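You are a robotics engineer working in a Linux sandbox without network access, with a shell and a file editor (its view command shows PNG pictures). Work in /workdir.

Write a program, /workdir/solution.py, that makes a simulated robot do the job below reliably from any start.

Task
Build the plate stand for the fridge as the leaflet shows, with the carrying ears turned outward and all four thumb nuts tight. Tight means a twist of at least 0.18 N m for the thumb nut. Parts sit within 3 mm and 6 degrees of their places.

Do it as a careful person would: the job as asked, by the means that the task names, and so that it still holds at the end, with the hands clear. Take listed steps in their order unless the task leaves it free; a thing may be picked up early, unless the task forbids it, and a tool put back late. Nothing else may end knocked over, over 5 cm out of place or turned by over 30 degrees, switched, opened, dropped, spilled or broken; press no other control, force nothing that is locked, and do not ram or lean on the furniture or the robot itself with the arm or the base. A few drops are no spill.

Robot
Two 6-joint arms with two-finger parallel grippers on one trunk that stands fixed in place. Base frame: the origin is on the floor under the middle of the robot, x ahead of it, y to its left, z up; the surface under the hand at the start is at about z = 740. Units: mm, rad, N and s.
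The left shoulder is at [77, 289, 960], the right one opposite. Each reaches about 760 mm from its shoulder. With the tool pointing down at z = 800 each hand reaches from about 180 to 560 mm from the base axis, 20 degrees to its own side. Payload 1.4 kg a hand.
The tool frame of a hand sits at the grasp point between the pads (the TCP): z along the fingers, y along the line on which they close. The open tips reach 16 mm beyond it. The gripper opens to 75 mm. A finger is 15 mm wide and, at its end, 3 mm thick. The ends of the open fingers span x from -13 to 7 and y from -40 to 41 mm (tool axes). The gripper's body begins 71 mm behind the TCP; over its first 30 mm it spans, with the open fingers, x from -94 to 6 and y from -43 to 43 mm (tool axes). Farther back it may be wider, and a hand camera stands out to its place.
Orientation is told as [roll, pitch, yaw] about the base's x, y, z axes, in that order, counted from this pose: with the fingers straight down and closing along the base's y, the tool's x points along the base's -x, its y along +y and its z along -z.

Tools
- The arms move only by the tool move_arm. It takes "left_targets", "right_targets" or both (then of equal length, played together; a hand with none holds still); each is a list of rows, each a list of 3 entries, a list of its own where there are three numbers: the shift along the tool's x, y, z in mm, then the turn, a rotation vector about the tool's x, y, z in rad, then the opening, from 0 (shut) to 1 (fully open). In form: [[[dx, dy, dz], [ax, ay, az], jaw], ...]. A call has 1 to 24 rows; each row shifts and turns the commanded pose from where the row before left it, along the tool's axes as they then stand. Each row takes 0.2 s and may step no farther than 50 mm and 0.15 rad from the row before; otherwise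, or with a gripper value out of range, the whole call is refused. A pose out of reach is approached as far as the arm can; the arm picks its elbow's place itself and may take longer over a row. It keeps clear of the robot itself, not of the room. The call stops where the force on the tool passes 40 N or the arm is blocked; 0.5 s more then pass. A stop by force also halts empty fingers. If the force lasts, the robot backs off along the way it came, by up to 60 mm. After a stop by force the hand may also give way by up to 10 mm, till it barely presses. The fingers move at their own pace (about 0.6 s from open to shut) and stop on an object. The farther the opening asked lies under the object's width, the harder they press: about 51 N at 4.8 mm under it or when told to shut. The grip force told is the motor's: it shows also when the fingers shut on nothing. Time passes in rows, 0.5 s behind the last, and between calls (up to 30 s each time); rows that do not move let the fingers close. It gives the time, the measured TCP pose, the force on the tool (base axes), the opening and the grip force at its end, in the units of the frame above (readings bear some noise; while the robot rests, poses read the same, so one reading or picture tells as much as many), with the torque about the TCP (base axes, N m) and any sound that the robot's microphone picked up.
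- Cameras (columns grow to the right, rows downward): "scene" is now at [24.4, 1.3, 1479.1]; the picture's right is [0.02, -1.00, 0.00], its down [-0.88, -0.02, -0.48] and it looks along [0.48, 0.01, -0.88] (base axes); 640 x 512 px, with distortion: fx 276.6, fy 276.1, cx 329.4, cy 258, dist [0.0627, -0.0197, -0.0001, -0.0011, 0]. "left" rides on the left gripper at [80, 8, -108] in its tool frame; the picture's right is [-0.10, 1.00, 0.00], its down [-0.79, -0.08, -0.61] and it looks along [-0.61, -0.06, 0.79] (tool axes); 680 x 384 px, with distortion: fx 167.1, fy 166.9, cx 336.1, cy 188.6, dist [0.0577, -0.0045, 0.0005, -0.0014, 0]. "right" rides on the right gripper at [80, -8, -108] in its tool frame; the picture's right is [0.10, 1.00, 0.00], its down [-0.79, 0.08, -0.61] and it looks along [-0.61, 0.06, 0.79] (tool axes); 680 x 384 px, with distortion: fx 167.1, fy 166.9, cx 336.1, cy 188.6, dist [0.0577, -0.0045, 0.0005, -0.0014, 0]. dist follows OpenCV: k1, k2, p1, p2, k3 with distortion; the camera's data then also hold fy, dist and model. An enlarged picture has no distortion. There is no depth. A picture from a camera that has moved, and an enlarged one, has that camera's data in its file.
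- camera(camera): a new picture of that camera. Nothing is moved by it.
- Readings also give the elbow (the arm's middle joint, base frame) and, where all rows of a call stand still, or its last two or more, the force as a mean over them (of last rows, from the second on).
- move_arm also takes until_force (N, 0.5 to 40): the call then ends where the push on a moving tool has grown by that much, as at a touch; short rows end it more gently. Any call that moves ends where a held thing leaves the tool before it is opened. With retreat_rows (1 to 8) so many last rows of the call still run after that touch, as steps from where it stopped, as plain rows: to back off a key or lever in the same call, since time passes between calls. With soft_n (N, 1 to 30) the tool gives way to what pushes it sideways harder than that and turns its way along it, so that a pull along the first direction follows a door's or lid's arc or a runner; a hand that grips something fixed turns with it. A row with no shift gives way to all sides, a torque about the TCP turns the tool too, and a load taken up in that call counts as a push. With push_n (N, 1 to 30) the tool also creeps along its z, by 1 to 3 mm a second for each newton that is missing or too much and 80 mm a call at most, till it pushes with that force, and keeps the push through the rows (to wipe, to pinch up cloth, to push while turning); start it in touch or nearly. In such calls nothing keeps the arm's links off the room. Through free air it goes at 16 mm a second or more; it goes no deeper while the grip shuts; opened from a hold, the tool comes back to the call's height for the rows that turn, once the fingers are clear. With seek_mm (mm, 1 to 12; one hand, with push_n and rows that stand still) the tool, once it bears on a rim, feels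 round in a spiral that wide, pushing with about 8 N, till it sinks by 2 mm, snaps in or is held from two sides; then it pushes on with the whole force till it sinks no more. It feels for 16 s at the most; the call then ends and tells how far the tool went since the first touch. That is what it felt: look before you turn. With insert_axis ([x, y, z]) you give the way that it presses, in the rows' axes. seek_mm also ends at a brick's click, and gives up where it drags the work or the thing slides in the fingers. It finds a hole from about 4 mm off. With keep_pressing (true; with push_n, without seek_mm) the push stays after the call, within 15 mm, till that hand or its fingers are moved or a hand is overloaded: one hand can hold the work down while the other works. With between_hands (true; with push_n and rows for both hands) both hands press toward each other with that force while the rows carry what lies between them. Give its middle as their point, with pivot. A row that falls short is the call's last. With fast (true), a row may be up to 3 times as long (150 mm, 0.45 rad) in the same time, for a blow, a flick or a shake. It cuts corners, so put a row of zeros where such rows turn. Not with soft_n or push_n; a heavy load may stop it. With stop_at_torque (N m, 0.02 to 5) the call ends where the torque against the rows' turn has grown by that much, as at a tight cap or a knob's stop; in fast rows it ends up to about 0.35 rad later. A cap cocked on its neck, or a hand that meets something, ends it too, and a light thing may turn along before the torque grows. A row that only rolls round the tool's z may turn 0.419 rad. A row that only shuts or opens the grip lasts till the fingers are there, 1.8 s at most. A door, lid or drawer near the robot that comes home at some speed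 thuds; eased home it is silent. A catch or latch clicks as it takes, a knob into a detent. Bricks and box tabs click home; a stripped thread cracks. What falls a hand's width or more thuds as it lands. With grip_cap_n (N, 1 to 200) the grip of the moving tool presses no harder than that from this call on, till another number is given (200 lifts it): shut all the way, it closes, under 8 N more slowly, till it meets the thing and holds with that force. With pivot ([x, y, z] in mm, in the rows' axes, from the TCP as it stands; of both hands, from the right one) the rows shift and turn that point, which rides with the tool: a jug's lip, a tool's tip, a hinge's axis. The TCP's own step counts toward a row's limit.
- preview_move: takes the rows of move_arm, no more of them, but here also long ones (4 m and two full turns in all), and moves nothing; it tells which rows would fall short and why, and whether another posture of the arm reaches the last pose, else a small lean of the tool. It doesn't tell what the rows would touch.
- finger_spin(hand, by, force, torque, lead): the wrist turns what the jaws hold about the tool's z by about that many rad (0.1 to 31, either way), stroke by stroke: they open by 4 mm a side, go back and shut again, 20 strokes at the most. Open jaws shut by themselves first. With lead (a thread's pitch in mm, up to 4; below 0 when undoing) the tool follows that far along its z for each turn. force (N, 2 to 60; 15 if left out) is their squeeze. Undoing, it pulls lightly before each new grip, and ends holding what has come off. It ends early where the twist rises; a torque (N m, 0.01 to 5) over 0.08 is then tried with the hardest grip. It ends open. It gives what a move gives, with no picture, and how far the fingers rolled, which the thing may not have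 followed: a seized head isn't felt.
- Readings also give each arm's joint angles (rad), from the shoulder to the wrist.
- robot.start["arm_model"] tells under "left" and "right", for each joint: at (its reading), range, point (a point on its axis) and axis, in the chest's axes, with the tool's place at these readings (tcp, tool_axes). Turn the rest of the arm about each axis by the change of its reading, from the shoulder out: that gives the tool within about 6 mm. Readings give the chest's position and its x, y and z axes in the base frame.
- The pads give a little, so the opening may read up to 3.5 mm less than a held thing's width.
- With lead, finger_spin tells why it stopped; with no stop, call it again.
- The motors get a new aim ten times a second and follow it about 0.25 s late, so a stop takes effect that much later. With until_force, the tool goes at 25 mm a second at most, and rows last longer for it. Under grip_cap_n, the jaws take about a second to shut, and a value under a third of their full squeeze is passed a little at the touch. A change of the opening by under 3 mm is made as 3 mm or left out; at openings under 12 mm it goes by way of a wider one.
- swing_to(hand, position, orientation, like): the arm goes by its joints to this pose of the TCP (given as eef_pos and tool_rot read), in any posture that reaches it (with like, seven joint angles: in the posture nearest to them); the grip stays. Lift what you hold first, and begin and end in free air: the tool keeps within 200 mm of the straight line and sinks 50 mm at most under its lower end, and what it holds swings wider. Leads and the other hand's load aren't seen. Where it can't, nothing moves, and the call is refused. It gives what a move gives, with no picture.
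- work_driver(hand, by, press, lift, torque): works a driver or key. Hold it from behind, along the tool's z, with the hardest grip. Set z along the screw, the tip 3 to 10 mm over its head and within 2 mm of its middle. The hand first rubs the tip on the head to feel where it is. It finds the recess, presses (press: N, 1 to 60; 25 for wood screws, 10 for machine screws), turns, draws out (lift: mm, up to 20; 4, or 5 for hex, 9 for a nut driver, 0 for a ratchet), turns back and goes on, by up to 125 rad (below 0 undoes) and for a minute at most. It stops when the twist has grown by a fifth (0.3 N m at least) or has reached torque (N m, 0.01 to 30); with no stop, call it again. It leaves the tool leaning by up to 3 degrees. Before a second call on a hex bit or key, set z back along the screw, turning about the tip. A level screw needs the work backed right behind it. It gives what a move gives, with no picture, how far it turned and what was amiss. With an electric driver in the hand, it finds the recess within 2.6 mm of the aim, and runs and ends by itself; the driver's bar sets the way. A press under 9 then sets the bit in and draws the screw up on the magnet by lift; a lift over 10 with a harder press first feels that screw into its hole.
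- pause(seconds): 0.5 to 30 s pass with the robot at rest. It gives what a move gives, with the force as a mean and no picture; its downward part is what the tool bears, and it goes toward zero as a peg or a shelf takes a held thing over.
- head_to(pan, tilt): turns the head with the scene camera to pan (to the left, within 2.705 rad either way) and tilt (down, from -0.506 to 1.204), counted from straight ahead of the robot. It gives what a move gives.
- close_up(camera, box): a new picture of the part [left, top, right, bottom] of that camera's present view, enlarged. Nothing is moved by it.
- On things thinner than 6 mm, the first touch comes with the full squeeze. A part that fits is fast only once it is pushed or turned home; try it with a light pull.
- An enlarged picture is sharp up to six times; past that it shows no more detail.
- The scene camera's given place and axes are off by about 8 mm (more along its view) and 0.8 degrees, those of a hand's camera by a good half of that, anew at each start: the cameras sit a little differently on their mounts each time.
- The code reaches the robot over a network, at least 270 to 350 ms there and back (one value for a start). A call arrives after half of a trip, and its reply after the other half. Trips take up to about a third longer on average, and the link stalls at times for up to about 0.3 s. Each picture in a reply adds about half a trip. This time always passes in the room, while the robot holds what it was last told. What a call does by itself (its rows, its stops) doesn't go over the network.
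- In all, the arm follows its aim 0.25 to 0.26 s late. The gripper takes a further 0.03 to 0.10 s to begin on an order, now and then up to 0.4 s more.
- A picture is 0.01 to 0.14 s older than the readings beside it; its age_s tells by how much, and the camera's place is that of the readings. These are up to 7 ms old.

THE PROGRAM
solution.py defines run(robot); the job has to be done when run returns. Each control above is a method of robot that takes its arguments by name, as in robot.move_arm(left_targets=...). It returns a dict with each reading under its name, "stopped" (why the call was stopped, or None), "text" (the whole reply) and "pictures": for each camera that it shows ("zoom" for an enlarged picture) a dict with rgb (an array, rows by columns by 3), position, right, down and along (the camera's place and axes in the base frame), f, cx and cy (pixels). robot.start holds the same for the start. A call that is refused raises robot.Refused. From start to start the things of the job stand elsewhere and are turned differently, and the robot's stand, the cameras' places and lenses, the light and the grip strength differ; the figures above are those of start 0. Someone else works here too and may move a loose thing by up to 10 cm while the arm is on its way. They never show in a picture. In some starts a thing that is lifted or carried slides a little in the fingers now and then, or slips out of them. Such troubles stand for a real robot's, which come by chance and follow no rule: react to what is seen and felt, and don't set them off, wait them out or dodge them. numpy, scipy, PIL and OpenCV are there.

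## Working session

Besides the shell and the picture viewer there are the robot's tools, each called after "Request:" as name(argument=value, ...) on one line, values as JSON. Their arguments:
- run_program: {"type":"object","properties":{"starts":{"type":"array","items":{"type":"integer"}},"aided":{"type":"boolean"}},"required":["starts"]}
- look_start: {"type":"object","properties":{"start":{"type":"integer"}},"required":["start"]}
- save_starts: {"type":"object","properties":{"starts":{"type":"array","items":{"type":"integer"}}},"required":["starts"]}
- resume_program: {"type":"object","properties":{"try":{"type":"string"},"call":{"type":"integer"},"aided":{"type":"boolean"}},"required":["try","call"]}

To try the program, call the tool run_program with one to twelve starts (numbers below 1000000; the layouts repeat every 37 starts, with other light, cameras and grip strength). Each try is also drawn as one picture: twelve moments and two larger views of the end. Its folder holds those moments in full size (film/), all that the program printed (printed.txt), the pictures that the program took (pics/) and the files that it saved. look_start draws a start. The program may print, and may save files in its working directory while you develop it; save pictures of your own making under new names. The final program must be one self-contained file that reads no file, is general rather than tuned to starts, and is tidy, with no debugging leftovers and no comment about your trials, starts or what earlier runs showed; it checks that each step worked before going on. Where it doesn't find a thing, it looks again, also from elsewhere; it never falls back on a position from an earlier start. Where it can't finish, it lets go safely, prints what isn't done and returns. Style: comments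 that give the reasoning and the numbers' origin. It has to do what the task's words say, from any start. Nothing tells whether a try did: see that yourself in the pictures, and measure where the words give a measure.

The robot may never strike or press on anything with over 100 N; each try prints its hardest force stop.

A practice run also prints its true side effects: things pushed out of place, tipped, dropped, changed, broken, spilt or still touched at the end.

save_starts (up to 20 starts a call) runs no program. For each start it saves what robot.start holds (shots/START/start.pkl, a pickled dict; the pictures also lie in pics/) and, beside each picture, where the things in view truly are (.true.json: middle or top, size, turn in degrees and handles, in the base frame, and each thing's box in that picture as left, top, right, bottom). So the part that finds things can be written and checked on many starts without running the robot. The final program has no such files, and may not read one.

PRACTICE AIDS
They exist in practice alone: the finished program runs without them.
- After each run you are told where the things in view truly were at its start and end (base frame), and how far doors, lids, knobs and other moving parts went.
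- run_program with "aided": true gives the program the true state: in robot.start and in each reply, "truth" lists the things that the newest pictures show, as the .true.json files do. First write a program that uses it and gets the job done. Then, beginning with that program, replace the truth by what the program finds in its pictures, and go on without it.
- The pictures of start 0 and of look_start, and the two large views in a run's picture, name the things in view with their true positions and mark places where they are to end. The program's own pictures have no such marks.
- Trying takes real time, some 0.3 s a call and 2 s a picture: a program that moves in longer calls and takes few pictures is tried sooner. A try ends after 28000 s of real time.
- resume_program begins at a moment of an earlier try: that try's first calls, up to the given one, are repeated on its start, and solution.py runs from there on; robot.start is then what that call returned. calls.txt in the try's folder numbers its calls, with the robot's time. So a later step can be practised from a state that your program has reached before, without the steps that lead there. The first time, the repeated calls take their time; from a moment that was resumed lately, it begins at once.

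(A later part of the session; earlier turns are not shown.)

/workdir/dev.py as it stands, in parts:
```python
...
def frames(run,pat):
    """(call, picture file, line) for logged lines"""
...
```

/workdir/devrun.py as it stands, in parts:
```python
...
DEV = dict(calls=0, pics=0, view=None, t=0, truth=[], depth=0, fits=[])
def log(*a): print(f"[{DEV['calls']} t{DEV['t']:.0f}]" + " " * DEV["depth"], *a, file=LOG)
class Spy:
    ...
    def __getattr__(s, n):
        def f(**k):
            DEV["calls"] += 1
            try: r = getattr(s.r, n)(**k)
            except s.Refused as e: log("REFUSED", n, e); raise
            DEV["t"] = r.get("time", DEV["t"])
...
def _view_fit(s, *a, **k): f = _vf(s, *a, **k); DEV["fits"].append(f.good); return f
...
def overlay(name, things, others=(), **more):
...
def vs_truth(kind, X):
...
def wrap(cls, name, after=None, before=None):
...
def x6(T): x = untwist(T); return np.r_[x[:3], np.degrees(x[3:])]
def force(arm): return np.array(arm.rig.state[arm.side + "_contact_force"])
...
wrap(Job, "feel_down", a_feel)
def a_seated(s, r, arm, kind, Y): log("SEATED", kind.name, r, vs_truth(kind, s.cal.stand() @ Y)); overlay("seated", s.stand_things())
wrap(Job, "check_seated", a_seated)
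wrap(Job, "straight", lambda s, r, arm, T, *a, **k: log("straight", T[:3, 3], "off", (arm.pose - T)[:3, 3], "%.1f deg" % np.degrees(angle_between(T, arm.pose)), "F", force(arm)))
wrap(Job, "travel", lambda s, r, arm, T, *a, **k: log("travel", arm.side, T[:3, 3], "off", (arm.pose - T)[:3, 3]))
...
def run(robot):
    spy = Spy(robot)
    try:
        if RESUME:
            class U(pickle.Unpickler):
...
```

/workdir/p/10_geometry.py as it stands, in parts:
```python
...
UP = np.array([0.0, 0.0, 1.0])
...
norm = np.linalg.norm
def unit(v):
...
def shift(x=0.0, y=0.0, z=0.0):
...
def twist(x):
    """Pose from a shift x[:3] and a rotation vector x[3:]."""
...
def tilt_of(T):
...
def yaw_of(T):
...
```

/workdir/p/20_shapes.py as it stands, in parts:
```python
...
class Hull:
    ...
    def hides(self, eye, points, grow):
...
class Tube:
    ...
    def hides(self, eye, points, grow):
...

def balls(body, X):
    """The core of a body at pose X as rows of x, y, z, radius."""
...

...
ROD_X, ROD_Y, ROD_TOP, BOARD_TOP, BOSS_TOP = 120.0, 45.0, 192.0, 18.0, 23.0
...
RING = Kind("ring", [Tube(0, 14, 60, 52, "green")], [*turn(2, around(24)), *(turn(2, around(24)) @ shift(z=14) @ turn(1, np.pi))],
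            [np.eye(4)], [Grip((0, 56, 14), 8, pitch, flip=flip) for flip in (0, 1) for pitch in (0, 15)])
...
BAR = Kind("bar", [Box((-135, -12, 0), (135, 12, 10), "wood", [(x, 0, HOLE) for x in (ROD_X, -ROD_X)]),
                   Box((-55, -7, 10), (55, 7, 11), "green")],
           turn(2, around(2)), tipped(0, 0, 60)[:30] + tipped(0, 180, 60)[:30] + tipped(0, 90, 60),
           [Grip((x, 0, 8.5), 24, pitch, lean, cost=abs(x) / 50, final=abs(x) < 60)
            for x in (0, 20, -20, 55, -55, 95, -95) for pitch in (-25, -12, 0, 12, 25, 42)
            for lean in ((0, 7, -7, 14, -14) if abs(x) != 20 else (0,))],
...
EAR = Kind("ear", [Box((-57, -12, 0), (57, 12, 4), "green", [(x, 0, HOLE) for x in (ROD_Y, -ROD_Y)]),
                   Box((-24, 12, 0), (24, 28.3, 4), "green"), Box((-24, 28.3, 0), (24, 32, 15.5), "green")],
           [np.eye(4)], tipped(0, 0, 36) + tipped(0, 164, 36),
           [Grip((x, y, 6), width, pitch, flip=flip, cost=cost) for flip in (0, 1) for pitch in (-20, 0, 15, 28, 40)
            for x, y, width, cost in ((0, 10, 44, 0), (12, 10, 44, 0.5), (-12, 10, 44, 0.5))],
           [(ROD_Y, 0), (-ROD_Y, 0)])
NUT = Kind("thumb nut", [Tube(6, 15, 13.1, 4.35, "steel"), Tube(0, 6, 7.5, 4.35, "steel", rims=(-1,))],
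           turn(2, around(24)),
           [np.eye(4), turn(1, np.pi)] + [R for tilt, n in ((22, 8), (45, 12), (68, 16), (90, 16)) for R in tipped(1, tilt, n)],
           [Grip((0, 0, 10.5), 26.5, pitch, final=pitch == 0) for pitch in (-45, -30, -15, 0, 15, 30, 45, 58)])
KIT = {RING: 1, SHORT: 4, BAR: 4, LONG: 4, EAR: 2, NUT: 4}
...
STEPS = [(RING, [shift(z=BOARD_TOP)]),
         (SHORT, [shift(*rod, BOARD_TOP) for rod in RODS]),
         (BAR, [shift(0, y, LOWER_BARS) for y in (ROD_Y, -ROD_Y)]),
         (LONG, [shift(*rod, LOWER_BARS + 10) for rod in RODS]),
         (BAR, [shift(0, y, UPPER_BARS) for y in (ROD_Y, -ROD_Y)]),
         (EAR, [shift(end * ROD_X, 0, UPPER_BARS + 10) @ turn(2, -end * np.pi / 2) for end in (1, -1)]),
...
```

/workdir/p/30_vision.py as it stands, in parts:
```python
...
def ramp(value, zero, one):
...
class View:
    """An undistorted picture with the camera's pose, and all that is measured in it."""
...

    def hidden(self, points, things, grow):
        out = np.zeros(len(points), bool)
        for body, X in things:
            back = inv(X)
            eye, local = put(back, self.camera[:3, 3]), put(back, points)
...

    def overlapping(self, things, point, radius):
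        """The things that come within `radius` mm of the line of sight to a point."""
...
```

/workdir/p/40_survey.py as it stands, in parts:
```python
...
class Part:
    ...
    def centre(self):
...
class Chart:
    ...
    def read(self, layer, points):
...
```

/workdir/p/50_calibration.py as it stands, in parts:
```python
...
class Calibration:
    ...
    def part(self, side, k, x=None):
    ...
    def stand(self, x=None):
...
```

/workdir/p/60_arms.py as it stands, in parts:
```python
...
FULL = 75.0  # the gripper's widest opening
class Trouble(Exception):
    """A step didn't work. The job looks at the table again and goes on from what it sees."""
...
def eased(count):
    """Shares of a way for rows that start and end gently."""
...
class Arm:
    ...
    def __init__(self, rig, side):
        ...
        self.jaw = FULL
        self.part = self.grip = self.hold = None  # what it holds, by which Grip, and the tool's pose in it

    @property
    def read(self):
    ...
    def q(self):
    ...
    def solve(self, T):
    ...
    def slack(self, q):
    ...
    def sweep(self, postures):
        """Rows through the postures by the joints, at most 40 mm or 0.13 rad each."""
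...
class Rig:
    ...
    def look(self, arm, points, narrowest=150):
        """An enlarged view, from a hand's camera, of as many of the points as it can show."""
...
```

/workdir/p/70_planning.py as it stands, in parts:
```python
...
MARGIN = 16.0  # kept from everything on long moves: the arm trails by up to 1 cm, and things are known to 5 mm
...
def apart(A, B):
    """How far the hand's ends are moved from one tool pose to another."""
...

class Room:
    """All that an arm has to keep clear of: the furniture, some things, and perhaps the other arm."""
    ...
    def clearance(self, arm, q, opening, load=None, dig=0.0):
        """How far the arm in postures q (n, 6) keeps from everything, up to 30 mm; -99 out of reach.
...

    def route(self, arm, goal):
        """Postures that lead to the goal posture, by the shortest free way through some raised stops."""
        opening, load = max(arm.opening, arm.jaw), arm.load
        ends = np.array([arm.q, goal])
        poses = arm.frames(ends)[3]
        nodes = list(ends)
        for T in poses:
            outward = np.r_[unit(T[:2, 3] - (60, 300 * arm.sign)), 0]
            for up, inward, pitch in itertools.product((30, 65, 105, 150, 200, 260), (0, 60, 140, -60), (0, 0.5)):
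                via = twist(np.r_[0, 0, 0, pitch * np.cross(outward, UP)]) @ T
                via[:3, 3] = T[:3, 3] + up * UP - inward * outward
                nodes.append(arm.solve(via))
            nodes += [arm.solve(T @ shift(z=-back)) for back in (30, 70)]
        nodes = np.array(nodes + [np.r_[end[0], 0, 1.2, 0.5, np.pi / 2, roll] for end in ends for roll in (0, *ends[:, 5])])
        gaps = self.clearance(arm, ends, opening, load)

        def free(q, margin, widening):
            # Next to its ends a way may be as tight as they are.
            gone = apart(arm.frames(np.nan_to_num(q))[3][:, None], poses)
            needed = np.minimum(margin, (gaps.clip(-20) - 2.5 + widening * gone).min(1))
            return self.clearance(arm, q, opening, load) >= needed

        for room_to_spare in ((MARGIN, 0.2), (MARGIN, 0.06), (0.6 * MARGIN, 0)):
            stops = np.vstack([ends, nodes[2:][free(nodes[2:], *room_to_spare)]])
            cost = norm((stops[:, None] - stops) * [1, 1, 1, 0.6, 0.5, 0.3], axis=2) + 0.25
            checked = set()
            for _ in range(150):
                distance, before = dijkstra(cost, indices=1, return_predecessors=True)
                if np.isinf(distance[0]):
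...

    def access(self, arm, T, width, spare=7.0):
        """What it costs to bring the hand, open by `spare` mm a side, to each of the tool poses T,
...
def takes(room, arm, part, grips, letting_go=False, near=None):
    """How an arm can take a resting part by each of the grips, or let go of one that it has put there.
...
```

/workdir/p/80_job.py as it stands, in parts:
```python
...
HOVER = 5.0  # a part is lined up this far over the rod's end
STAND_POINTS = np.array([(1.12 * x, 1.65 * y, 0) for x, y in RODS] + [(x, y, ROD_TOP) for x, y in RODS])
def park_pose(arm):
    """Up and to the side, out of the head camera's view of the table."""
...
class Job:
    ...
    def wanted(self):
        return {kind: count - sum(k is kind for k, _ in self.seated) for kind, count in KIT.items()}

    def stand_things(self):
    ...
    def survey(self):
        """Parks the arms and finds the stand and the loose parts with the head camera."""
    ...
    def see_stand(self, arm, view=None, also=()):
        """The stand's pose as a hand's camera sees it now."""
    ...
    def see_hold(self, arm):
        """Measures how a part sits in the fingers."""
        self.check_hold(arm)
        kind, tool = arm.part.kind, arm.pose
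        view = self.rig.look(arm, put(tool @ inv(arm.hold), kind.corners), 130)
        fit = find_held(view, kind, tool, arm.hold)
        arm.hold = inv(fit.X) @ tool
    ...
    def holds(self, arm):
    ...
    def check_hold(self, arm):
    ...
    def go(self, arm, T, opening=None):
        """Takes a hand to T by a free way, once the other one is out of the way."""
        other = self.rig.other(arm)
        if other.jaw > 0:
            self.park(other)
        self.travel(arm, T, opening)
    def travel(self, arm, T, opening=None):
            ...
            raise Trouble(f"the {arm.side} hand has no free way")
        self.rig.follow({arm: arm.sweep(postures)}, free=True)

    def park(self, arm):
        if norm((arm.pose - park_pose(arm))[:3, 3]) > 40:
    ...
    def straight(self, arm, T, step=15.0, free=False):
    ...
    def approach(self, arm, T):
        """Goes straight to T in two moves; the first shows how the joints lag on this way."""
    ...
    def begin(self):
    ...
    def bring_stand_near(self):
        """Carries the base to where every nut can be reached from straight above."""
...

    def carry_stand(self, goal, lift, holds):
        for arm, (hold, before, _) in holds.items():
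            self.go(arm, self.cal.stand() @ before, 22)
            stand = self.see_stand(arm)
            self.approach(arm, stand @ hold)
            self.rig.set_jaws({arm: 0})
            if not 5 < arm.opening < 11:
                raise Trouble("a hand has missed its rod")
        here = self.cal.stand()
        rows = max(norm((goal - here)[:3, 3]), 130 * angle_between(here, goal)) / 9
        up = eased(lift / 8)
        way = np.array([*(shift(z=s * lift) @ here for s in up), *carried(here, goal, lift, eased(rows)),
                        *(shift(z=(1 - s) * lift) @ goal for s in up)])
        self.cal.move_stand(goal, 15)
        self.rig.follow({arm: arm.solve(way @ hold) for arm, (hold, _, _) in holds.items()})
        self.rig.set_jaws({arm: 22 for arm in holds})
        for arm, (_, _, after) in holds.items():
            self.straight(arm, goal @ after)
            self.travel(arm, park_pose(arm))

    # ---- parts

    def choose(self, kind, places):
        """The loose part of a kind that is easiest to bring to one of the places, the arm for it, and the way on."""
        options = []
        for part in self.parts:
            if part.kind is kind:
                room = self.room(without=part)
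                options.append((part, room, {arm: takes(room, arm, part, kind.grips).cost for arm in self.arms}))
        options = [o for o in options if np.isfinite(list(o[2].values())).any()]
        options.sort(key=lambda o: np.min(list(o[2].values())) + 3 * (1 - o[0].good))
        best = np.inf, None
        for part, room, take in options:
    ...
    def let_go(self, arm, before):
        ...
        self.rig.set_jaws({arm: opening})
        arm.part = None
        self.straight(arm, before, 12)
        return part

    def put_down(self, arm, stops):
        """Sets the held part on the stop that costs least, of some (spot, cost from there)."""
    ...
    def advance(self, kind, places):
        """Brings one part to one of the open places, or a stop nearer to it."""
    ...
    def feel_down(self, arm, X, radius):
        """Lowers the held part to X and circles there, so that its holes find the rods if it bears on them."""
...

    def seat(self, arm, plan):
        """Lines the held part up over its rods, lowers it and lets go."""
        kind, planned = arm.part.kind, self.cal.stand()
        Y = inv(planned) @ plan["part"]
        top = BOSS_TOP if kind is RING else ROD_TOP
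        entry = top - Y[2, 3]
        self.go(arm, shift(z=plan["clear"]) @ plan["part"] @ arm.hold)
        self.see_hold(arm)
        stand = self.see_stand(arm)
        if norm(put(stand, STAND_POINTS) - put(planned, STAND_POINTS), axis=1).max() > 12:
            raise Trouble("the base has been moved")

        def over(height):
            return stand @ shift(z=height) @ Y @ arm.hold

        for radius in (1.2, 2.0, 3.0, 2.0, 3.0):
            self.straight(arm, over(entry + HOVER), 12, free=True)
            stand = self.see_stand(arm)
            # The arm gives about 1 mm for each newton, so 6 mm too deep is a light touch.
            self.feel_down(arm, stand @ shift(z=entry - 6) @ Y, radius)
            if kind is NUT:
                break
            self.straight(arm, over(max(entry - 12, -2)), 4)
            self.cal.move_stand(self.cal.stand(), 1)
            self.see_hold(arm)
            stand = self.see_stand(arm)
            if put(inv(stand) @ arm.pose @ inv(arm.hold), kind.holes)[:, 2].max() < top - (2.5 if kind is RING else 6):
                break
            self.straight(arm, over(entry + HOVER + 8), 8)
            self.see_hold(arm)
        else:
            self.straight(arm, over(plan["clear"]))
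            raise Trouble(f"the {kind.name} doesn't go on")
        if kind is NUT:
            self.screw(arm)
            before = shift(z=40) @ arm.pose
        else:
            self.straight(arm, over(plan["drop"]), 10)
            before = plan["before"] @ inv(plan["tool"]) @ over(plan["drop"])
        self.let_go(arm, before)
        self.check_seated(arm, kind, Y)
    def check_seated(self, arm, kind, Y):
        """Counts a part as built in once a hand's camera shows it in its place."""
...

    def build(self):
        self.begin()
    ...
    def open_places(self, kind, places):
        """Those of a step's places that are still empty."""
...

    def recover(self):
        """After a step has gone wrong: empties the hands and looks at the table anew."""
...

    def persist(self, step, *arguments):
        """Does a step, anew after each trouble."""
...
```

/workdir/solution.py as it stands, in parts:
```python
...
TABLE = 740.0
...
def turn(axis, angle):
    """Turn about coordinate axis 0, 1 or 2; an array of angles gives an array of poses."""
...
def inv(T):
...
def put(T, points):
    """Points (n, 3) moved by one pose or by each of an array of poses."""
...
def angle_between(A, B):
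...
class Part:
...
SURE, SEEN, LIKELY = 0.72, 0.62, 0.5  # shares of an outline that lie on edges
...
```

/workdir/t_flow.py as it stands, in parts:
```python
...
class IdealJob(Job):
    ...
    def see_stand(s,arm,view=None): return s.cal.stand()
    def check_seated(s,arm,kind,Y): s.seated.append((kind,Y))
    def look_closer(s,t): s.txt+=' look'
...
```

```bash
cd /workdir && export OMP_NUM_THREADS=1 && head -12 dev.py && cat > t_ear.py <<'EOF'
src=open('/workdir/t_flow.py').read().split("for n in map")[0]
exec(src)
import traceback
for n in map(int,sys.argv[1:]):
    j=IdealJob(n); j.begin()
    j.bring_stand_near()
    for kind,places in STEPS[:5]:
        j.seated+=[(kind,Y) for Y in places]; j.parts=[p for p in j.parts if p.kind is not kind]
    print(n,'stand',j.cal.stand()[:2,3],np.degrees(yaw_of(j.cal.stand())),[(p.centre.round(),int(np.degrees(tilt_of(p.X)))) for p in j.parts if p.kind is EAR])
    r0=Room.route
    def route(s,arm,goal):
        r=r0(s,arm,goal)
        if r is None:
            ends=np.array([arm.q,goal]); op=max(arm.opening,arm.jaw)
            print(' FAIL',arm.side,'ends',ends.round(2),'T',arm.frames(ends)[3][:,:3,3].round(),'gaps',s.clearance(arm,ends,op,arm.load),'noload',s.clearance(arm,ends,op),'slack',arm.slack(ends), 'part',arm.part and arm.part.kind.name)
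            T=arm.frames(ends)[3]
            for e in T:
                print('  up',[round(float(s.clearance(arm,arm.solve(shift(z=z)@e)[None],op,arm.load)[0])) for z in (0,10,20,30,50,65,105,150,200)])
        return r
    Room.route=route
    kind,places=STEPS[5]
    try:
        while j.open_places(kind,places): j.advance(kind,j.open_places(kind,places))
    except Trouble as t: print(t)
    Room.route=r0
    print(j.txt)
EOF
(python3 t_ear.py 2 9 > tmp/a.txt 2>&1 & python3 t_ear.py 18 19 > tmp/b.txt 2>&1; wait); cat tmp/a.txt tmp/b.txt
```

```text
import glob,time,pickle,sys
for _f in sorted(glob.glob('/workdir/p/[1-9]*.py')): exec(compile(open(_f).read(),_f,'exec'))
from data import *
np.set_printoptions(precision=2,suppress=True,linewidth=170)
def draw(v,things,im=None,col=(0,255,0),others=(),k=1):
    if im is None: im=cv2.resize(v.rgb,None,fx=k,fy=k,interpolation=cv2.INTER_CUBIC)[...,::-1].copy()
    for u in v.outline(things,others,gap=3)[1]: cv2.circle(im,tuple(np.round((u+.5)*k-.5).astype(int)),0 if k==1 else 1,col,-1)
    return im
def grid(ims,cols,f,scale=1):
    h=max(i.shape[0] for i in ims);w=max(i.shape[1] for i in ims); M=np.zeros((h*((len(ims)+cols-1)//cols),w*cols,3),np.uint8)
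    for n,i in enumerate(ims): M[n//cols*h:n//cols*h+i.shape[0],n%cols*w:n%cols*w+i.shape[1]]=i
    cv2.imwrite(f,M if scale==1 else cv2.resize(M,None,fx=scale,fy=scale,interpolation=cv2.INTER_AREA))
2 stand [310.  90.] 83.99999999999999 [(array([287., 444., 766.]), 6), (array([330., 289., 761.]), 0)]
 FAIL left ends [[ 0.27  0.18  1.57  1.39  1.57  0.17]
 [ 0.09  0.74  1.55  1.21  1.61 -0.09]] T [[324. 219. 994.]
 [356. 284. 828.]] gaps [30.    8.32] noload [30.    8.32] slack [0.15 0.33] part None
  up [30, 30, 30, -99, -99, -99, -99, -99, -99]
  up [8, 6, 2, 2, 3, 0, -99, -99, -99]
the left hand has no free way
 eaL0
Traceback (most recent call last):
  File "/workdir/t_ear.py", line 6, in <module>
    j.bring_stand_near()
    ~~~~~~~~~~~~~~~~~~^^
  File "/workdir/p/80_job.py", line 229, in bring_stand_near
    self.set_aside(blockers[0], [(STAND.body, X) for X in carried(here, goal, 0, (0.5, 1))])
    ~~~~~~~~~~~~~~^^^^^^^^^^^^^^^^^^^^^^^^^^^^^^^^^^^^^^^^^^^^^^^^^^^^^^^^^^^^^^^^^^^^^^^^^^
  File "/workdir/p/80_job.py", line 346, in set_aside
    self.put_down(arm, [(place, 0.0) for place in places])
    ~~~~~~~~~~~~~^^^^^^^^^^^^^^^^^^^^^^^^^^^^^^^^^^^^^^^^^
  File "<string>", line 32, in put_down
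  File "/workdir/p/80_job.py", line 327, in put_down
    self.go(arm, shift(z=LIFT) @ plan["tool"])
    ~~~~~~~^^^^^^^^^^^^^^^^^^^^^^^^^^^^^^^^^^^
  File "/workdir/p/80_job.py", line 163, in go
    self.travel(arm, T, opening)
    ~~~~~~~~~~~^^^^^^^^^^^^^^^^^
  File "/workdir/p/80_job.py", line 172, in travel
    raise Trouble(f"the {arm.side} hand has no free way")
Trouble: the right hand has no free way
18 stand [320.  60.] 83.0 [(array([216., 339., 758.]), 0), (array([238., 469., 762.]), 0)]
 FAIL left ends [[ 0.16  0.35  2.44  0.65  1.79 -0.62]
 [ 0.22  0.94  1.37  0.75  1.23  1.8 ]] T [[218. 337. 789.]
 [510. 103. 779.]] gaps [ 2.28 19.68] noload [ 2.28 19.68] slack [0.62 0.26] part ear
  up [2, 2, 4, 8, 15, 15, 5, 30, -99]
  up [20, 21, 23, 24, 27, 29, 30, 30, 30]
the left hand has no free way
 eaL14 eaL19
19 stand [330. 100.] 73.0 [(array([237., 524., 761.]), 1), (array([208., 304., 757.]), 3)]
 FAIL left ends [[ 0.24  0.02  1.74  1.11  1.56 -0.06]
 [-0.    0.29  2.26  0.91  1.61  0.06]] T [[350. 230. 991.]
 [223. 305. 829.]] gaps [30.   11.08] noload [30.   11.08] slack [0.42 0.62] part None
  up [30, 30, 30, 30, 30, 30, -99, -99, -99]
  up [11, 11, 11, 11, 4, 6, 25, -99, -99]
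the left hand has no free way
 eaL14
```

```bash
cd /workdir && python3 - <<'EOF'
import re
s=open('p/70_planning.py').read()
a=s.index("    def route(self, arm, goal):"); b=s.index("    def access(self, arm, T, width")
new='''    def route(self, arm, goal):
        """Postures that lead to the goal posture by a free way; None if there is none."""
        opening, load = max(arm.opening, arm.jaw), arm.load
        ends = np.array([arm.q, goal])
        poses, gaps = arm.frames(ends)[3], self.clearance(arm, ends, opening, load)
        stops = [np.r_[end[0], 0, 1.2, 0.5, np.pi / 2, roll] for end in ends for roll in (0, *ends[:, 5])]
        for T in poses:
            outward = np.r_[unit(T[:2, 3] - (60, 300 * arm.sign)), 0]
            for up, inward, pitch in itertools.product((30, 65, 105, 150, 200, 260), (0, 60, 140, -60), (0, 0.5)):
                via = twist(np.r_[0, 0, 0, pitch * np.cross(outward, UP)]) @ T
                via[:3, 3] = T[:3, 3] + up * UP - inward * outward
                stops.append(arm.solve(via))
            stops += [arm.solve(T @ shift(z=-back)) for back in (30, 70)]

        for search_way, margin, widening in ((by_stops, MARGIN, 0.2), (by_stops, MARGIN, 0.06),
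                                             (by_trees, MARGIN, 0.1), (by_trees, 0.6 * MARGIN, 0.03)):
            def free(q):
                # Next to its ends a way may be as tight as they are.
                gone = apart(arm.frames(np.nan_to_num(q))[3][:, None], poses)
                needed = np.minimum(margin, (gaps.clip(-20) - 2.5 + widening * gone).min(1))
                return self.clearance(arm, q, opening, load) >= needed

            way = search_way(np.vstack([ends, np.array(stops)[free(np.array(stops))]]), free)
            if way is not None:
                return way[1:]
        return None

'''
s=s[:a]+new+s[b:]
helpers='''JOINT_WEIGHTS = np.array([1, 1, 1, 0.6, 0.5, 0.3])


def leg(a, b):
    """Postures from a (left out) to b, 25 mrad apart at most."""
    return np.linspace(a, b, 2 + int(abs(b - a).max() / 0.025))[1:]


def by_stops(stops, free):
    """The shortest free way from the first posture to the second through any of the others."""
    cost = norm((stops[:, None] - stops) * JOINT_WEIGHTS, axis=2) + 0.25
    checked = set()
    for _ in range(100):
        distance, before = dijkstra(cost, indices=1, return_predecessors=True)
        if np.isinf(distance[0]):
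            break
        way = [0]
        while way[-1] != 1:
            way.append(before[way[-1]])
        # The legs at the ends are the likeliest to be blocked.
        for i, j in sorted(set(zip(way, way[1:])) - checked, key=min):
            if not free(leg(stops[i], stops[j])).all():
                cost[i, j] = cost[j, i] = np.inf
                break
            checked.add((i, j))
        else:
            return stops[way]
    return None


def by_trees(stops, free):
    """A free way from the first posture to the second, by random trees that grow from both till they meet."""
    def grow(tree, target):
        branch = min(tree, key=lambda way: norm((way[-1] - target) * JOINT_WEIGHTS))
        steps = leg(branch[-1], target)
        count = np.r_[free(steps), False].argmin()
        if count:
            tree.append([*branch, steps[count - 1]])
        return count, count == len(steps)

    random, trees = np.random.default_rng(0), [[[end]] for end in stops[:2]]
    for _ in range(1000):
        tree, other = sorted(trees, key=lambda t: len(t) * random.random())
        near = tree[random.integers(len(tree))][-1] if random.random() < 0.8 else random.choice(stops)
        if grow(tree, near + random.normal(size=6) * random.choice((0.04, 0.1, 0.25)) / JOINT_WEIGHTS)[0] \\
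                and grow(other, tree[-1][-1])[1]:
            rough = trees[0][-1] + trees[1][-1][-2::-1]
            way, k = rough[:1], 0
            while k < len(rough) - 1:
                k = next((j for j in range(len(rough) - 1, k + 1, -1) if free(leg(rough[k], rough[j])).all()), k + 1)
                way.append(rough[k])
            return np.array(way)
    return None


class Room:'''
s=s.replace("class Room:",helpers,1)
open('p/70_planning.py','w').write(s)
EOF
export OMP_NUM_THREADS=1; sed -i 's/        r=r0(s,arm,goal)/        t0=time.time(); r=r0(s,arm,goal)\n        if time.time()-t0>1: print("  route t %.1f"%(time.time()-t0), None if r is None else len(r))/' t_ear.py; (python3 t_ear.py 2 9 > tmp/a.txt 2>&1 & python3 t_ear.py 18 19 > tmp/b.txt 2>&1; wait); cat tmp/a.txt tmp/b.txt
```

```text
2 stand [310.  90.] 83.99999999999999 [(array([287., 444., 766.]), 6), (array([330., 289., 761.]), 0)]
  route t 1.1 2
  route t 3.2 3
 eaL0 eaL19>(220,360,740) eaL14
9 stand [310. -30.] 92.0 [(array([218., 369., 761.]), 0), (array([ 349., -345.,  756.]), 0)]
 eaR0>(340,-340,748) thL29>(260,280,748) eaR0 eaL19>(520,280,740) eaL0
18 stand [320.  60.] 83.0 [(array([216., 339., 758.]), 0), (array([238., 469., 762.]), 0)]
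  route t 10.3 3
 eaL14 eaL19>(520,100,740) eaL14
19 stand [330. 100.] 73.0 [(array([237., 524., 761.]), 1), (array([208., 304., 757.]), 3)]
  route t 1.6 3
  route t 6.7 4
 eaL14 eaL19>(480,60,740) eaR27
```

```bash
cd /workdir && export OMP_NUM_THREADS=1 && cat > t_far.py <<'EOF'
src=open('/workdir/t_flow.py').read().split("for n in map")[0]
exec(src)
for n in range(20):
    j=IdealJob(n)
    out=[]
    for p in j.parts:
        if p.kind is BAR and np.hypot(p.centre[0]-60,abs(p.centre[1])-300)>540:
            room=Room(j.chart,[])
            c={a.side:takes(room,a,p,BAR.grips).cost for a in j.arms}
            out.append((p.centre.round(),int(np.degrees(yaw_of(p.X))%180),int(np.degrees(tilt_of(p.X))),{k:round(float(v.min()),1) for k,v in c.items()}))
    print(n,out)
EOF
python3 t_far.py | sed 's/array//g'
```

```text
0 [(([637., 359., 750.]), 69, 3, {'left': 1.8, 'right': inf})]
1 [(([602., 258., 757.]), 92, 1, {'left': 1.6, 'right': inf})]
2 []
3 [(([613., 341., 746.]), 76, 0, {'left': 1.5, 'right': inf})]
4 [(([646., 276., 749.]), 63, 3, {'left': 2.0, 'right': inf})]
5 []
6 []
7 [(([607., 219., 755.]), 85, 0, {'left': 2.1, 'right': inf})]
8 []
9 []
10 []
11 []
12 [(([600., 460., 746.]), 106, 179, {'left': inf, 'right': inf})]
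13 [(([708., 446., 745.]), 119, 0, {'left': inf, 'right': inf})]
14 []
15 []
16 []
17 []
18 []
19 []
```

```bash
cd /workdir && python3 - <<'EOF'
s=open('p/80_job.py').read()
def rep(a,b,cnt=1):
    global s
    assert a in s, a
    s=s.replace(a,b,cnt)
rep('''        return {kind: count - sum(k is kind for k, _ in self.seated) for kind, count in KIT.items()}
''','''        """How many parts of each kind must lie about."""
        gone = [kind for kind, _ in self.seated] + [arm.part.kind for arm in self.arms if arm.part]
        return {kind: count - gone.count(kind) for kind, count in KIT.items()}
''')
rep('''        self.rig.follow({arm: arm.sweep(postures)}, free=True)

    def park''','''        arm.way_out = None
        self.rig.follow({arm: arm.sweep(postures)}, free=True)
        arm.way_out = T

    def park''')
a=s.index("    def carry_stand("); b=s.index("    # ---- parts")
s=s[:a]+'''    def carry_stand(self, goal, lift, holds):
        for arm, (hold, before, _) in holds.items():
            self.go(arm, self.cal.stand() @ before, 22)
            stand = self.see_stand(arm)
            self.approach(arm, stand @ hold)
            self.rig.set_jaws({arm: 0})
            if not 5 < arm.opening < 11:
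                raise Trouble("a hand has missed its rod")
        here = self.cal.stand()
        rows = max(norm((goal - here)[:3, 3]), 130 * angle_between(here, goal)) / 9
        up = eased(lift / 8)
        way = np.array([*(shift(z=s * lift) @ here for s in up), *carried(here, goal, lift, eased(rows)),
                        *(shift(z=(1 - s) * lift) @ goal for s in up)])
        try:
            self.rig.follow({arm: arm.solve(way @ hold) for arm, (hold, _, _) in holds.items()})
        except Trouble:
            # Stopped on the way: it is set down where it is.
            poses = [arm.pose @ inv(hold) for arm, (hold, _, _) in holds.items()]
            x, y, z = np.mean(poses, axis=0)[:3, 3]
            goal = shift(x, y, TABLE) @ turn(2, yaw_of(sum(poses)))
            way = np.array([shift(z=(1 - s) * (z - TABLE)) @ goal for s in up])
            self.rig.follow({arm: arm.solve(way @ hold) for arm, (hold, _, _) in holds.items()})
        finally:
            self.cal.move_stand(goal, 15)
            for arm, (_, _, after) in holds.items():
                arm.way_out = goal @ after
        self.rig.set_jaws({arm: 22 for arm in holds})
        for arm in holds:
            self.straight(arm, arm.way_out)
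            self.travel(arm, park_pose(arm))

'''+s[b:]
rep('''        self.check_hold(arm)
        self.straight(arm, shift(z=LIFT) @ plan["tool"], 10)
''','''        self.check_hold(arm)
        arm.way_out = shift(z=LIFT) @ plan["tool"]
        self.straight(arm, arm.way_out, 10)
''')
rep('''        arm.part = None
        self.straight(arm, before, 12)
''','''        arm.part, arm.way_out = None, before
        self.straight(arm, before, 12)
''')
a=s.index("    def seat(self"); b=s.index("    def build(self)")
s=s[:a]+'''    def seat(self, arm, plan):
        """Lines the held part up over its rods, lowers it and lets go."""
        kind, planned = arm.part.kind, self.cal.stand()
        Y = inv(planned) @ plan["part"]
        top = BOSS_TOP if kind is RING else ROD_TOP
        entry = top - Y[2, 3]
        self.go(arm, shift(z=plan["clear"]) @ plan["part"] @ arm.hold)
        self.see_hold(arm)
        stand = self.see_stand(arm)
        if norm(put(stand, STAND_POINTS) - put(planned, STAND_POINTS), axis=1).max() > 12:
            raise Trouble("the base has been moved")

        def over(height):
            return stand @ shift(z=height) @ Y @ arm.hold

        for radius in (1.2, 2.0, 3.0, 2.0, 3.0):
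            self.straight(arm, over(entry + HOVER), 12, free=True)
            stand = self.see_stand(arm)
            arm.way_out = over(plan["clear"])
            # The arm gives about 1 mm for each newton, so 6 mm too deep is a light touch.
            self.feel_down(arm, stand @ shift(z=entry - 6) @ Y, radius)
            if kind is NUT:
                break
            self.straight(arm, over(max(entry - 12, -2)), 4)
            self.cal.move_stand(self.cal.stand(), 1)
            self.see_hold(arm)
            stand = self.see_stand(arm)
            holes = put(inv(stand) @ arm.pose @ inv(arm.hold), kind.holes)
            # A hole that is lower than the rod's end, and not beside the rod, is on it.
            if holes[:, 2].max() < top - (2.5 if kind is RING else 6) and norm((holes - put(Y, kind.holes))[:, :2], axis=1).max() < 6:
                break
            self.straight(arm, over(entry + HOVER + 8), 8)
            self.see_hold(arm)
        else:
            raise Trouble(f"the {kind.name} doesn't go on")
        if kind is NUT:
            self.screw(arm)
            before = shift(z=40) @ arm.pose
        else:
            self.straight(arm, over(plan["drop"] - 1), 10)
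            before = plan["before"] @ inv(plan["tool"]) @ over(plan["drop"])
        self.let_go(arm, before)
        if not self.is_seated(arm, kind, Y):
            raise Trouble(f"the {kind.name} isn't in its place")
        self.seated.append((kind, Y))
        self.searched = []

    def see_seat(self, arm, kind, Y):
        """Whether a hand's camera shows a part in its place from where it is."""
        X = self.see_stand(arm, also=[(kind.body, self.cal.stand() @ Y)]) @ Y
        view = self.rig.look(arm, put(X, kind.corners), 130)
        fit = view.fit([(kind.body, np.eye(4))], X, (1, 1, 3, 0.01, 0.01, 0.01), others=self.stand_things(), widths=(8, 6, 4, 3, 2, 2))
        return fit.count > 40 and fit.good > LIKELY and norm(kind.centre(fit.X) - kind.centre(X)) < 3

    def is_seated(self, arm, kind, Y):
        """Looks for a part in its place; if it doesn't show, then also from the two sides that show most of it."""
        self.cal.move_stand(self.cal.stand(), 1)
        if self.see_seat(arm, kind, Y):
            return True
        X, things = self.cal.stand() @ Y, self.stand_things()
        self.parts.append(Part(kind, X))
        try:
            _, T = viewpoints(self.room(), arm, kind.centre(X), 220)
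            eyes = (T @ self.cal.mounts[arm.side])[:, :3, 3]
            shown = np.array([np.mean(~hidden(eye, put(X, kind.corners), things, -0.5)) for eye in eyes])
            # From straight above, a part's height doesn't show.
            shown -= 0.5 * unit(eyes - kind.centre(X))[:, 2] ** 4
            for _ in range(min(2, len(T))):
                k = shown.argmax()
                self.go(arm, T[k], FULL)
                if self.see_seat(arm, kind, Y):
                    return True
                shown -= ramp(norm(eyes - eyes[k], axis=1), 200, 0)
            return False
        finally:
            self.parts.pop()

    def screw(self, arm):
        for _ in range(5):
            reply = self.rig.call("finger_spin", hand=arm.side, by=31.0, force=15.0, torque=0.3, lead=1.25)
            arm.aim, arm.in_step, arm.jaw = arm.read, False, arm.opening
            if "twist" in reply["text"]:
                break

'''+s[b:]
a=s.index("    def recover(self)"); b=s.index("    def persist(self")
s=s[:a]+'''    def back_out(self):
        """Takes the hands straight out of whatever they are in; only a well held part comes along."""
        for arm in self.arms:
            if arm.part and not self.holds(arm):
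                arm.part = None
            if not arm.part and arm.jaw == 0:
                self.rig.set_jaws({arm: arm.opening + 10})
            if arm.way_out is not None and apart(arm.way_out, arm.pose) > 10:
                T, arm.way_out = arm.way_out, None
                self.straight(arm, T, 10)

    def recover(self):
        """After a step has gone wrong: looks at the table anew and empties the hands."""
        self.back_out()
        self.survey()
        for arm in self.arms:
            if arm.part:
                self.put_down(arm, [(spot, 0.0) for spot in spots(self.room(), arm.part.kind, 20)])

'''+s[b:]
rep('''        if other.jaw > 0:
            self.park(other)''','''        if other.jaw > 0 or other.part:
            self.park(other)''')
open('p/80_job.py','w').write(s)
s=open('p/60_arms.py').read()
rep('''        self.part = self.grip = self.hold = None  # what it holds, by which Grip, and the tool's pose in it
''','''        self.part = self.grip = self.hold = None  # what it holds, by which Grip, and the tool's pose in it
        self.way_out = None  # where the tool has to go, straight, before it is free to travel
''')
open('p/60_arms.py','w').write(s)
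s=open('p/30_vision.py').read()
a=s.index("    def hidden(self, points"); b=s.index("    def overlapping(")
s=s[:a]+'''    def hidden(self, points, things, grow):
        return hidden(self.camera[:3, 3], points, things, grow)

'''+s[b:]
open('p/30_vision.py','w').write(s)
s=open('p/20_shapes.py').read()
rep('''def balls(body, X):''','''def hidden(eye, points, things, grow):
    """Which points are behind any of the things [(body, pose)], each grown by so many mm."""
    out = np.zeros(len(points), bool)
    for body, X in things:
        back = inv(X)
        own_eye, own_points = put(back, eye), put(back, points)
        for solid in body:
            out |= solid.hides(own_eye, own_points, grow)
    return out


def balls(body, X):''')
open('p/20_shapes.py','w').write(s)
s=open('devrun.py').read()
a=s.index("def a_seated("); b=s.index('wrap(Job, "straight"')
s=s[:a]+'''def _view_fit2(s, *a, **k): f = _view_fit(s, *a, **k); DEV["fit"] = f; return f
View.fit = _view_fit2
def a_seated(s, r, arm, kind, Y):
    f = DEV["fit"]; log("SEATED" if r else "SEATED NOT", kind.name, "good %.2f n %d" % (f.good, f.count), x6(inv(s.cal.stand() @ Y) @ f.X), vs_truth(kind, s.cal.stand() @ Y)); overlay("seated", s.stand_things() + [(kind.body, f.X)])
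wrap(Job, "see_seat", a_seated)
'''+s[b:]
rep('''            DEV["calls"] += 1
''','''            DEV["calls"] += 1
            if DEV["calls"] > DEV.get("cap", 1e9): raise RuntimeError("cap")
''')
rep('''    spy = Spy(robot)
''','''    spy = Spy(robot)
    if "experiment" in globals(): experiment(int(os.getcwd().split("start")[-1]))
''')
open('devrun.py','w').write(s)
s=open('t_flow.py').read()
rep("    def check_seated(s,arm,kind,Y): s.seated.append((kind,Y))","    def is_seated(s,arm,kind,Y): return True")
open('t_flow.py','w').write(s)
EOF
cat > exp1.py <<'EOF'
def exp_screw(s, arm):
    def note(tag):
        X = arm.pose @ inv(arm.hold)
        v = s.rig.look(arm, put(X, NUT.corners), 130); overlay("spin", s.stand_things())
        T = [t for t in DEV["truth"] if t["name"] == "thumb nut"]
        t = min(T, key=lambda t: norm(NUT.centre(X) - t["centre"])) if T else None
        log("TEXT SPIN", tag, "hole", put(inv(s.cal.stand()) @ X, (0, 0, 0)), "q6 %.2f" % arm.q[5], "F", force(arm), t)
    note("start")
    first = not s.seated
    for k in range(14 if first else 4):
        reply = s.rig.call("finger_spin", hand=arm.side, by=6.3 if first and k < 4 else 31.0, force=15.0, torque=0.3, lead=1.25)
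        arm.aim, arm.in_step, arm.jaw = arm.read, False, arm.opening
        log("TEXT keys", {k: v for k, v in reply.items() if not k.startswith(("left", "right", "chest", "head", "pictures", "truth", "text"))})
        note(k)
        if k >= 6 or reply["stopped"]: break
def experiment(n):
    DEV["cap"] = 330
    if n in (0, 1):
        STEPS[:] = STEPS[-1:]; Job.screw = exp_screw; Job.is_seated = lambda *a: True; DEV["cap"] = 260
EOF
export OMP_NUM_THREADS=1; python3 t_flow.py 3 & ./build.sh devrun.py exp1.py; python3 -c "import ast;ast.parse(open('solution.py').read())"; wait
```

```text
3 t49 rows3490  vp36 vp40 riR0 shR25v12 shR25v12 shR50v36 shR40v48 baL12x20 baL25x54 loR14 loR14 loR14 loR28 baL11x-55 baL25lx0 eaL14 eaL19>(480,0,740) eaR14 thR0 thR0 thR14>(460,40,740) thL0 thR45>(460,40,740) thL0
```

Request:
run_program(starts=[0,1,3,5], aided=true)

```text
start 0: the program ran to its end; ended at 1145 s after 260 calls; force stops 0; side effects: none; picture: runs/013_start0/film.png
truly, at the start (base frame, mm): plate stand base middle [407.0, -39.0, 836.0], turned -90.0 degrees; plate ring middle [320.0, -292.0, 755.0], turned -95.0 degrees; plate bar middle [404.0, 295.0, 762.0], turned -84.0 degrees; plate bar middle [458.0, 301.0, 762.0], turned -84.0 degrees; plate bar middle [512.0, 306.0, 762.0], turned -84.0 degrees; plate bar middle [635.0, 358.0, 754.0], turned 70.0 degrees; carrying ear middle [302.0, 352.0, 764.0], turned -120.0 degrees; carrying ear middle [309.0, 187.0, 764.0], turned -62.0 degrees; short sleeve middle [610.0, -200.0, 769.0], turned 52.0 degrees; long sleeve middle [535.0, -253.0, 787.0], turned -93.0 degrees; short sleeve middle [521.0, -180.0, 748.0], turned -5.0 degrees; long sleeve middle [532.0, -307.0, 787.0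], turned -93.0 degrees; short sleeve middle [645.0, -364.0, 769.0], turned -12.0 degrees; long sleeve middle [529.0, -361.0, 787.0], turned -93.0 degrees; short sleeve middle [489.0, -418.0, 777.0], turned 34.0 degrees; long sleeve middle [526.0, -415.0, 787.0], turned -93.0 degrees
truly, at the end (base frame, mm): plate stand base middle [308.0, -41.0, 836.0], turned -90.0 degrees; plate ring middle [320.0, -292.0, 755.0], turned -95.0 degrees; plate bar middle [352.0, 473.0, 746.0], turned 180.0 degrees; plate bar middle [525.0, 19.0, 746.0], turned -90.0 degrees; plate bar middle [232.0, 277.0, 746.0], turned 90.0 degrees; plate bar middle [635.0, 358.0, 754.0], turned 70.0 degrees; carrying ear middle [302.0, 352.0, 764.0], turned -120.0 degrees; carrying ear middle [309.0, 187.0, 764.0], turned -62.0 degrees; short sleeve middle [610.0, -200.0, 769.0], turned 52.0 degrees; long sleeve middle [535.0, -253.0, 787.0], turned -93.0 degrees; short sleeve middle [521.0, -180.0, 748.0], turned -5.0 degrees; long sleeve middle [532.0, -307.0, 787.0], turned -93.0 degrees; short sleeve middle [645.0, -364.0, 769.0], turned -12.0 degrees; long sleeve middle [529.0, -361.0, 787.0], turned -93.0 degrees; short sleeve middle [489.0, -418.0, 777.0], turned 34.0 degrees; long sleeve middle [526.0, -415.0, 787.0], turned -93.0 degrees
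63, in follow
    self.send({arm: np.vstack([c, c[-1]]) for arm, (c, _) in plans.items()})
    ~~~~~~~~~^^^^^^^^^^^^^^^^^^^^^^^^^^^^^^^^^^^^^^^^^^^^^^^^^^^^^^^^^^^^^^^
  File "solution.py", line 1154, in send
    stopped = self.call("move_arm", **options)["stopped"]
              ~~~~~~~~~^^^^^^^^^^^^^^^^^^^^^^^
  File "solution.py", line 1122, in call
    reply = getattr(self.robot, tool)(**arguments)
  File "solution.py", line 2225, in f
    if DEV["calls"] > DEV.get("cap", 1e9): raise RuntimeError("cap")
                                           ^^^^^^^^^^^^^^^^^^^^^^^^^
RuntimeError: cap

start 1: the program ran to its end; ended at 1833 s after 260 calls; force stops 0; side effects: none; picture: runs/013_start1/film.png
truly, at the start (base frame, mm): plate stand base middle [445.0, -89.0, 836.0], turned -165.0 degrees; plate ring middle [355.0, -400.0, 755.0], turned -90.0 degrees; plate bar middle [435.0, 251.0, 762.0], turned -87.0 degrees; plate bar middle [489.0, 254.0, 762.0], turned -87.0 degrees; plate bar middle [542.0, 256.0, 762.0], turned -87.0 degrees; plate bar middle [596.0, 258.0, 762.0], turned -87.0 degrees; carrying ear middle [345.0, 320.0, 764.0], turned -88.0 degrees; carrying ear middle [349.0, 113.0, 759.0], turned 132.0 degrees; short sleeve middle [679.0, -357.0, 769.0], turned 36.0 degrees; long sleeve middle [585.0, -299.0, 787.0], turned -90.0 degrees; short sleeve middle [669.0, -271.0, 769.0], turned -123.0 degrees; long sleeve middle [585.0, -353.0, 787.0], turned -90.0 degrees; short sleeve middle [636.0, -379.0, 769.0], turned -162.0 degrees; long sleeve middle [585.0, -407.0, 787.0], turned -90.0 degrees; short sleeve middle [532.0, -441.0, 777.0], turned -174.0 degrees; long sleeve middle [585.0, -461.0, 787.0], turned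 -90.0 degrees
truly, at the end (base frame, mm): plate stand base middle [327.0, -41.0, 836.0], turned 91.0 degrees; plate ring middle [355.0, -400.0, 755.0], turned -90.0 degrees; plate bar middle [435.0, 251.0, 762.0], turned -87.0 degrees; plate bar middle [454.0, -53.0, 746.0], turned -89.0 degrees; plate bar middle [542.0, 256.0, 762.0], turned -87.0 degrees; plate bar middle [596.0, 258.0, 762.0], turned -87.0 degrees; carrying ear middle [346.0, 320.0, 764.0], turned -88.0 degrees; carrying ear middle [410.0, 472.0, 748.0], turned -180.0 degrees; short sleeve middle [679.0, -357.0, 769.0], turned 36.0 degrees; long sleeve middle [585.0, -299.0, 787.0], turned -90.0 degrees; short sleeve middle [669.0, -271.0, 769.0], turned -123.0 degrees; long sleeve middle [585.0, -353.0, 787.0], turned -90.0 degrees; short sleeve middle [636.0, -379.0, 769.0], turned -162.0 degrees; long sleeve middle [585.0, -407.0, 787.0], turned -90.0 degrees; short sleeve middle [532.0, -441.0, 777.0], turned -174.0 degrees; long sleeve middle [585.0, -461.0, 787.0], turned -90.0 degrees
63, in follow
    self.send({arm: np.vstack([c, c[-1]]) for arm, (c, _) in plans.items()})
    ~~~~~~~~~^^^^^^^^^^^^^^^^^^^^^^^^^^^^^^^^^^^^^^^^^^^^^^^^^^^^^^^^^^^^^^^
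  File "solution.py", line 1154, in send
    stopped = self.call("move_arm", **options)["stopped"]
              ~~~~~~~~~^^^^^^^^^^^^^^^^^^^^^^^
  File "solution.py", line 1122, in call
    reply = getattr(self.robot, tool)(**arguments)
  File "solution.py", line 2225, in f
    if DEV["calls"] > DEV.get("cap", 1e9): raise RuntimeError("cap")
                                           ^^^^^^^^^^^^^^^^^^^^^^^^^
RuntimeError: cap

start 3: the program ran to its end; ended at 726 s after 330 calls; force stops 0; side effects: stand bar3 is still touched; picture: runs/013_start3/film.png
truly, at the start (base frame, mm): plate stand base middle [437.0, -23.0, 836.0], turned 155.0 degrees; plate ring middle [305.0, -350.0, 755.0], turned -90.0 degrees; plate bar middle [353.0, 266.0, 762.0], turned -90.0 degrees; plate bar middle [407.0, 266.0, 762.0], turned -90.0 degrees; plate bar middle [611.0, 343.0, 746.0], turned 78.0 degrees; plate bar middle [515.0, 266.0, 762.0], turned -90.0 degrees; carrying ear middle [265.0, 348.0, 761.0], turned 3.0 degrees; carrying ear middle [256.0, 248.0, 762.0], turned 107.0 degrees; short sleeve middle [561.0, -185.0, 769.0], turned 65.0 degrees; long sleeve middle [535.0, -249.0, 787.0], turned -90.0 degrees; short sleeve middle [609.0, -294.0, 769.0], turned 133.0 degrees; long sleeve middle [535.0, -303.0, 787.0], turned -90.0 degrees; short sleeve middle [495.0, -396.0, 777.0], turned 121.0 degrees; long sleeve middle [535.0, -357.0, 787.0], turned -90.0 degrees; short sleeve middle [618.0, -386.0, 769.0], turned -101.0 degrees; long sleeve middle [535.0, -411.0, 787.0], turned -90.0 degrees
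truly, at the end (base frame, mm): plate stand base middle [306.0, -62.0, 836.0], turned 95.0 degrees; plate ring middle [306.0, -62.0, 765.0], turned 36.0 degrees; plate bar middle [351.0, -57.0, 822.0], turned 95.0 degrees; plate bar middle [262.0, -67.0, 822.0], turned 95.0 degrees; plate bar middle [611.0, 343.0, 746.0], turned 78.0 degrees; plate bar middle [260.0, -66.0, 954.0], turned 96.0 degrees; carrying ear middle [265.0, 348.0, 761.0], turned 3.0 degrees; carrying ear middle [256.0, 248.0, 762.0], turned 107.0 degrees; short sleeve middle [361.0, -177.0, 787.0], turned 79.0 degrees; long sleeve middle [250.0, 53.0, 865.0], turned -26.0 degrees; long sleeve middle [273.0, -186.0, 865.0], turned -55.0 degrees; short sleeve middle [249.0, 53.0, 787.0], turned -163.0 degrees; long sleeve middle [362.0, -177.0, 865.0], turned -70.0 degrees; short sleeve middle [272.0, -186.0, 787.0], turned -79.0 degrees; long sleeve middle [339.0, 61.0, 865.0], turned -40.0 degrees; thumb nut middle [321.0, -257.0, 755.0], turned 149.0 degrees
63, in follow
    self.send({arm: np.vstack([c, c[-1]]) for arm, (c, _) in plans.items()})
    ~~~~~~~~~^^^^^^^^^^^^^^^^^^^^^^^^^^^^^^^^^^^^^^^^^^^^^^^^^^^^^^^^^^^^^^^
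  File "solution.py", line 1154, in send
    stopped = self.call("move_arm", **options)["stopped"]
              ~~~~~~~~~^^^^^^^^^^^^^^^^^^^^^^^
  File "solution.py", line 1122, in call
    reply = getattr(self.robot, tool)(**arguments)
  File "solution.py", line 2225, in f
    if DEV["calls"] > DEV.get("cap", 1e9): raise RuntimeError("cap")
                                           ^^^^^^^^^^^^^^^^^^^^^^^^^
RuntimeError: cap

start 5: the program ran to its end; ended at 786 s after 330 calls; force stops 0; side effects: none; picture: runs/013_start5/film.png
truly, at the start (base frame, mm): plate stand base middle [371.0, -28.0, 836.0], turned -6.0 degrees; plate ring middle [258.0, -422.0, 755.0], turned -44.0 degrees; plate bar middle [321.0, 298.0, 762.0], turned -89.0 degrees; plate bar middle [375.0, 299.0, 762.0], turned -89.0 degrees; plate bar middle [429.0, 300.0, 762.0], turned -89.0 degrees; plate bar middle [522.0, 287.0, 746.0], turned -88.0 degrees; carrying ear middle [234.0, 369.0, 764.0], turned -89.0 degrees; carrying ear middle [236.0, 225.0, 764.0], turned -89.0 degrees; short sleeve middle [530.0, -167.0, 769.0], turned 21.0 degrees; long sleeve middle [480.0, -255.0, 787.0], turned -89.0 degrees; short sleeve middle [478.0, -170.0, 769.0], turned 156.0 degrees; long sleeve middle [481.0, -309.0, 787.0], turned -89.0 degrees; short sleeve middle [636.0, -358.0, 769.0], turned 66.0 degrees; long sleeve middle [482.0, -363.0, 787.0], turned -89.0 degrees; short sleeve middle [571.0, -408.0, 769.0], turned 0.0 degrees; long sleeve middle [483.0, -417.0, 787.0], turned -89.0 degrees
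truly, at the end (base frame, mm): plate stand base middle [322.0, -27.0, 836.0], turned -88.0 degrees; plate ring middle [322.0, -27.0, 765.0], turned -140.0 degrees; plate bar middle [276.0, -30.0, 923.0], turned 92.0 degrees; plate bar middle [366.0, -25.0, 822.0], turned 92.0 degrees; plate bar middle [278.0, -30.0, 822.0], turned 92.0 degrees; plate bar middle [522.0, 287.0, 746.0], turned -88.0 degrees; carrying ear middle [234.0, 369.0, 764.0], turned -89.0 degrees; carrying ear middle [236.0, 225.0, 764.0], turned -89.0 degrees; short sleeve middle [272.0, 91.0, 787.0], turned -156.0 degrees; long sleeve middle [282.0, -149.0, 865.0], turned -71.0 degrees; short sleeve middle [282.0, -149.0, 787.0], turned -34.0 degrees; long sleeve middle [372.0, -145.0, 865.0], turned -56.0 degrees; short sleeve middle [361.0, 94.0, 787.0], turned 129.0 degrees; long sleeve middle [362.0, 94.0, 865.0], turned -72.0 degrees; short sleeve middle [372.0, -145.0, 787.0], turned 32.0 degrees; long sleeve middle [272.0, 91.0, 865.0], turned 4.0 degrees
                              ~~~~~~~~~^^^^^^^^^^^^^^^^^^^^^^^^^^^^^^^^^^^^^^^^^^^
  File "solution.py", line 1188, in snap
    return self.call("close_up", camera=arm.side, box=[float(edge) for edge in box])["pictures"]["zoom"]
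           ~~~~~~~~~^^^^^^^^^^^^^^^^^^^^^^^^^^^^^^^^^^^^^^^^^^^^^^^^^^^^^^^^^^^^^^^^
  File "solution.py", line 1122, in call
    reply = getattr(self.robot, tool)(**arguments)
  File "solution.py", line 2225, in f
    if DEV["calls"] > DEV.get("cap", 1e9): raise RuntimeError("cap")
                                           ^^^^^^^^^^^^^^^^^^^^^^^^^
RuntimeError: cap
```

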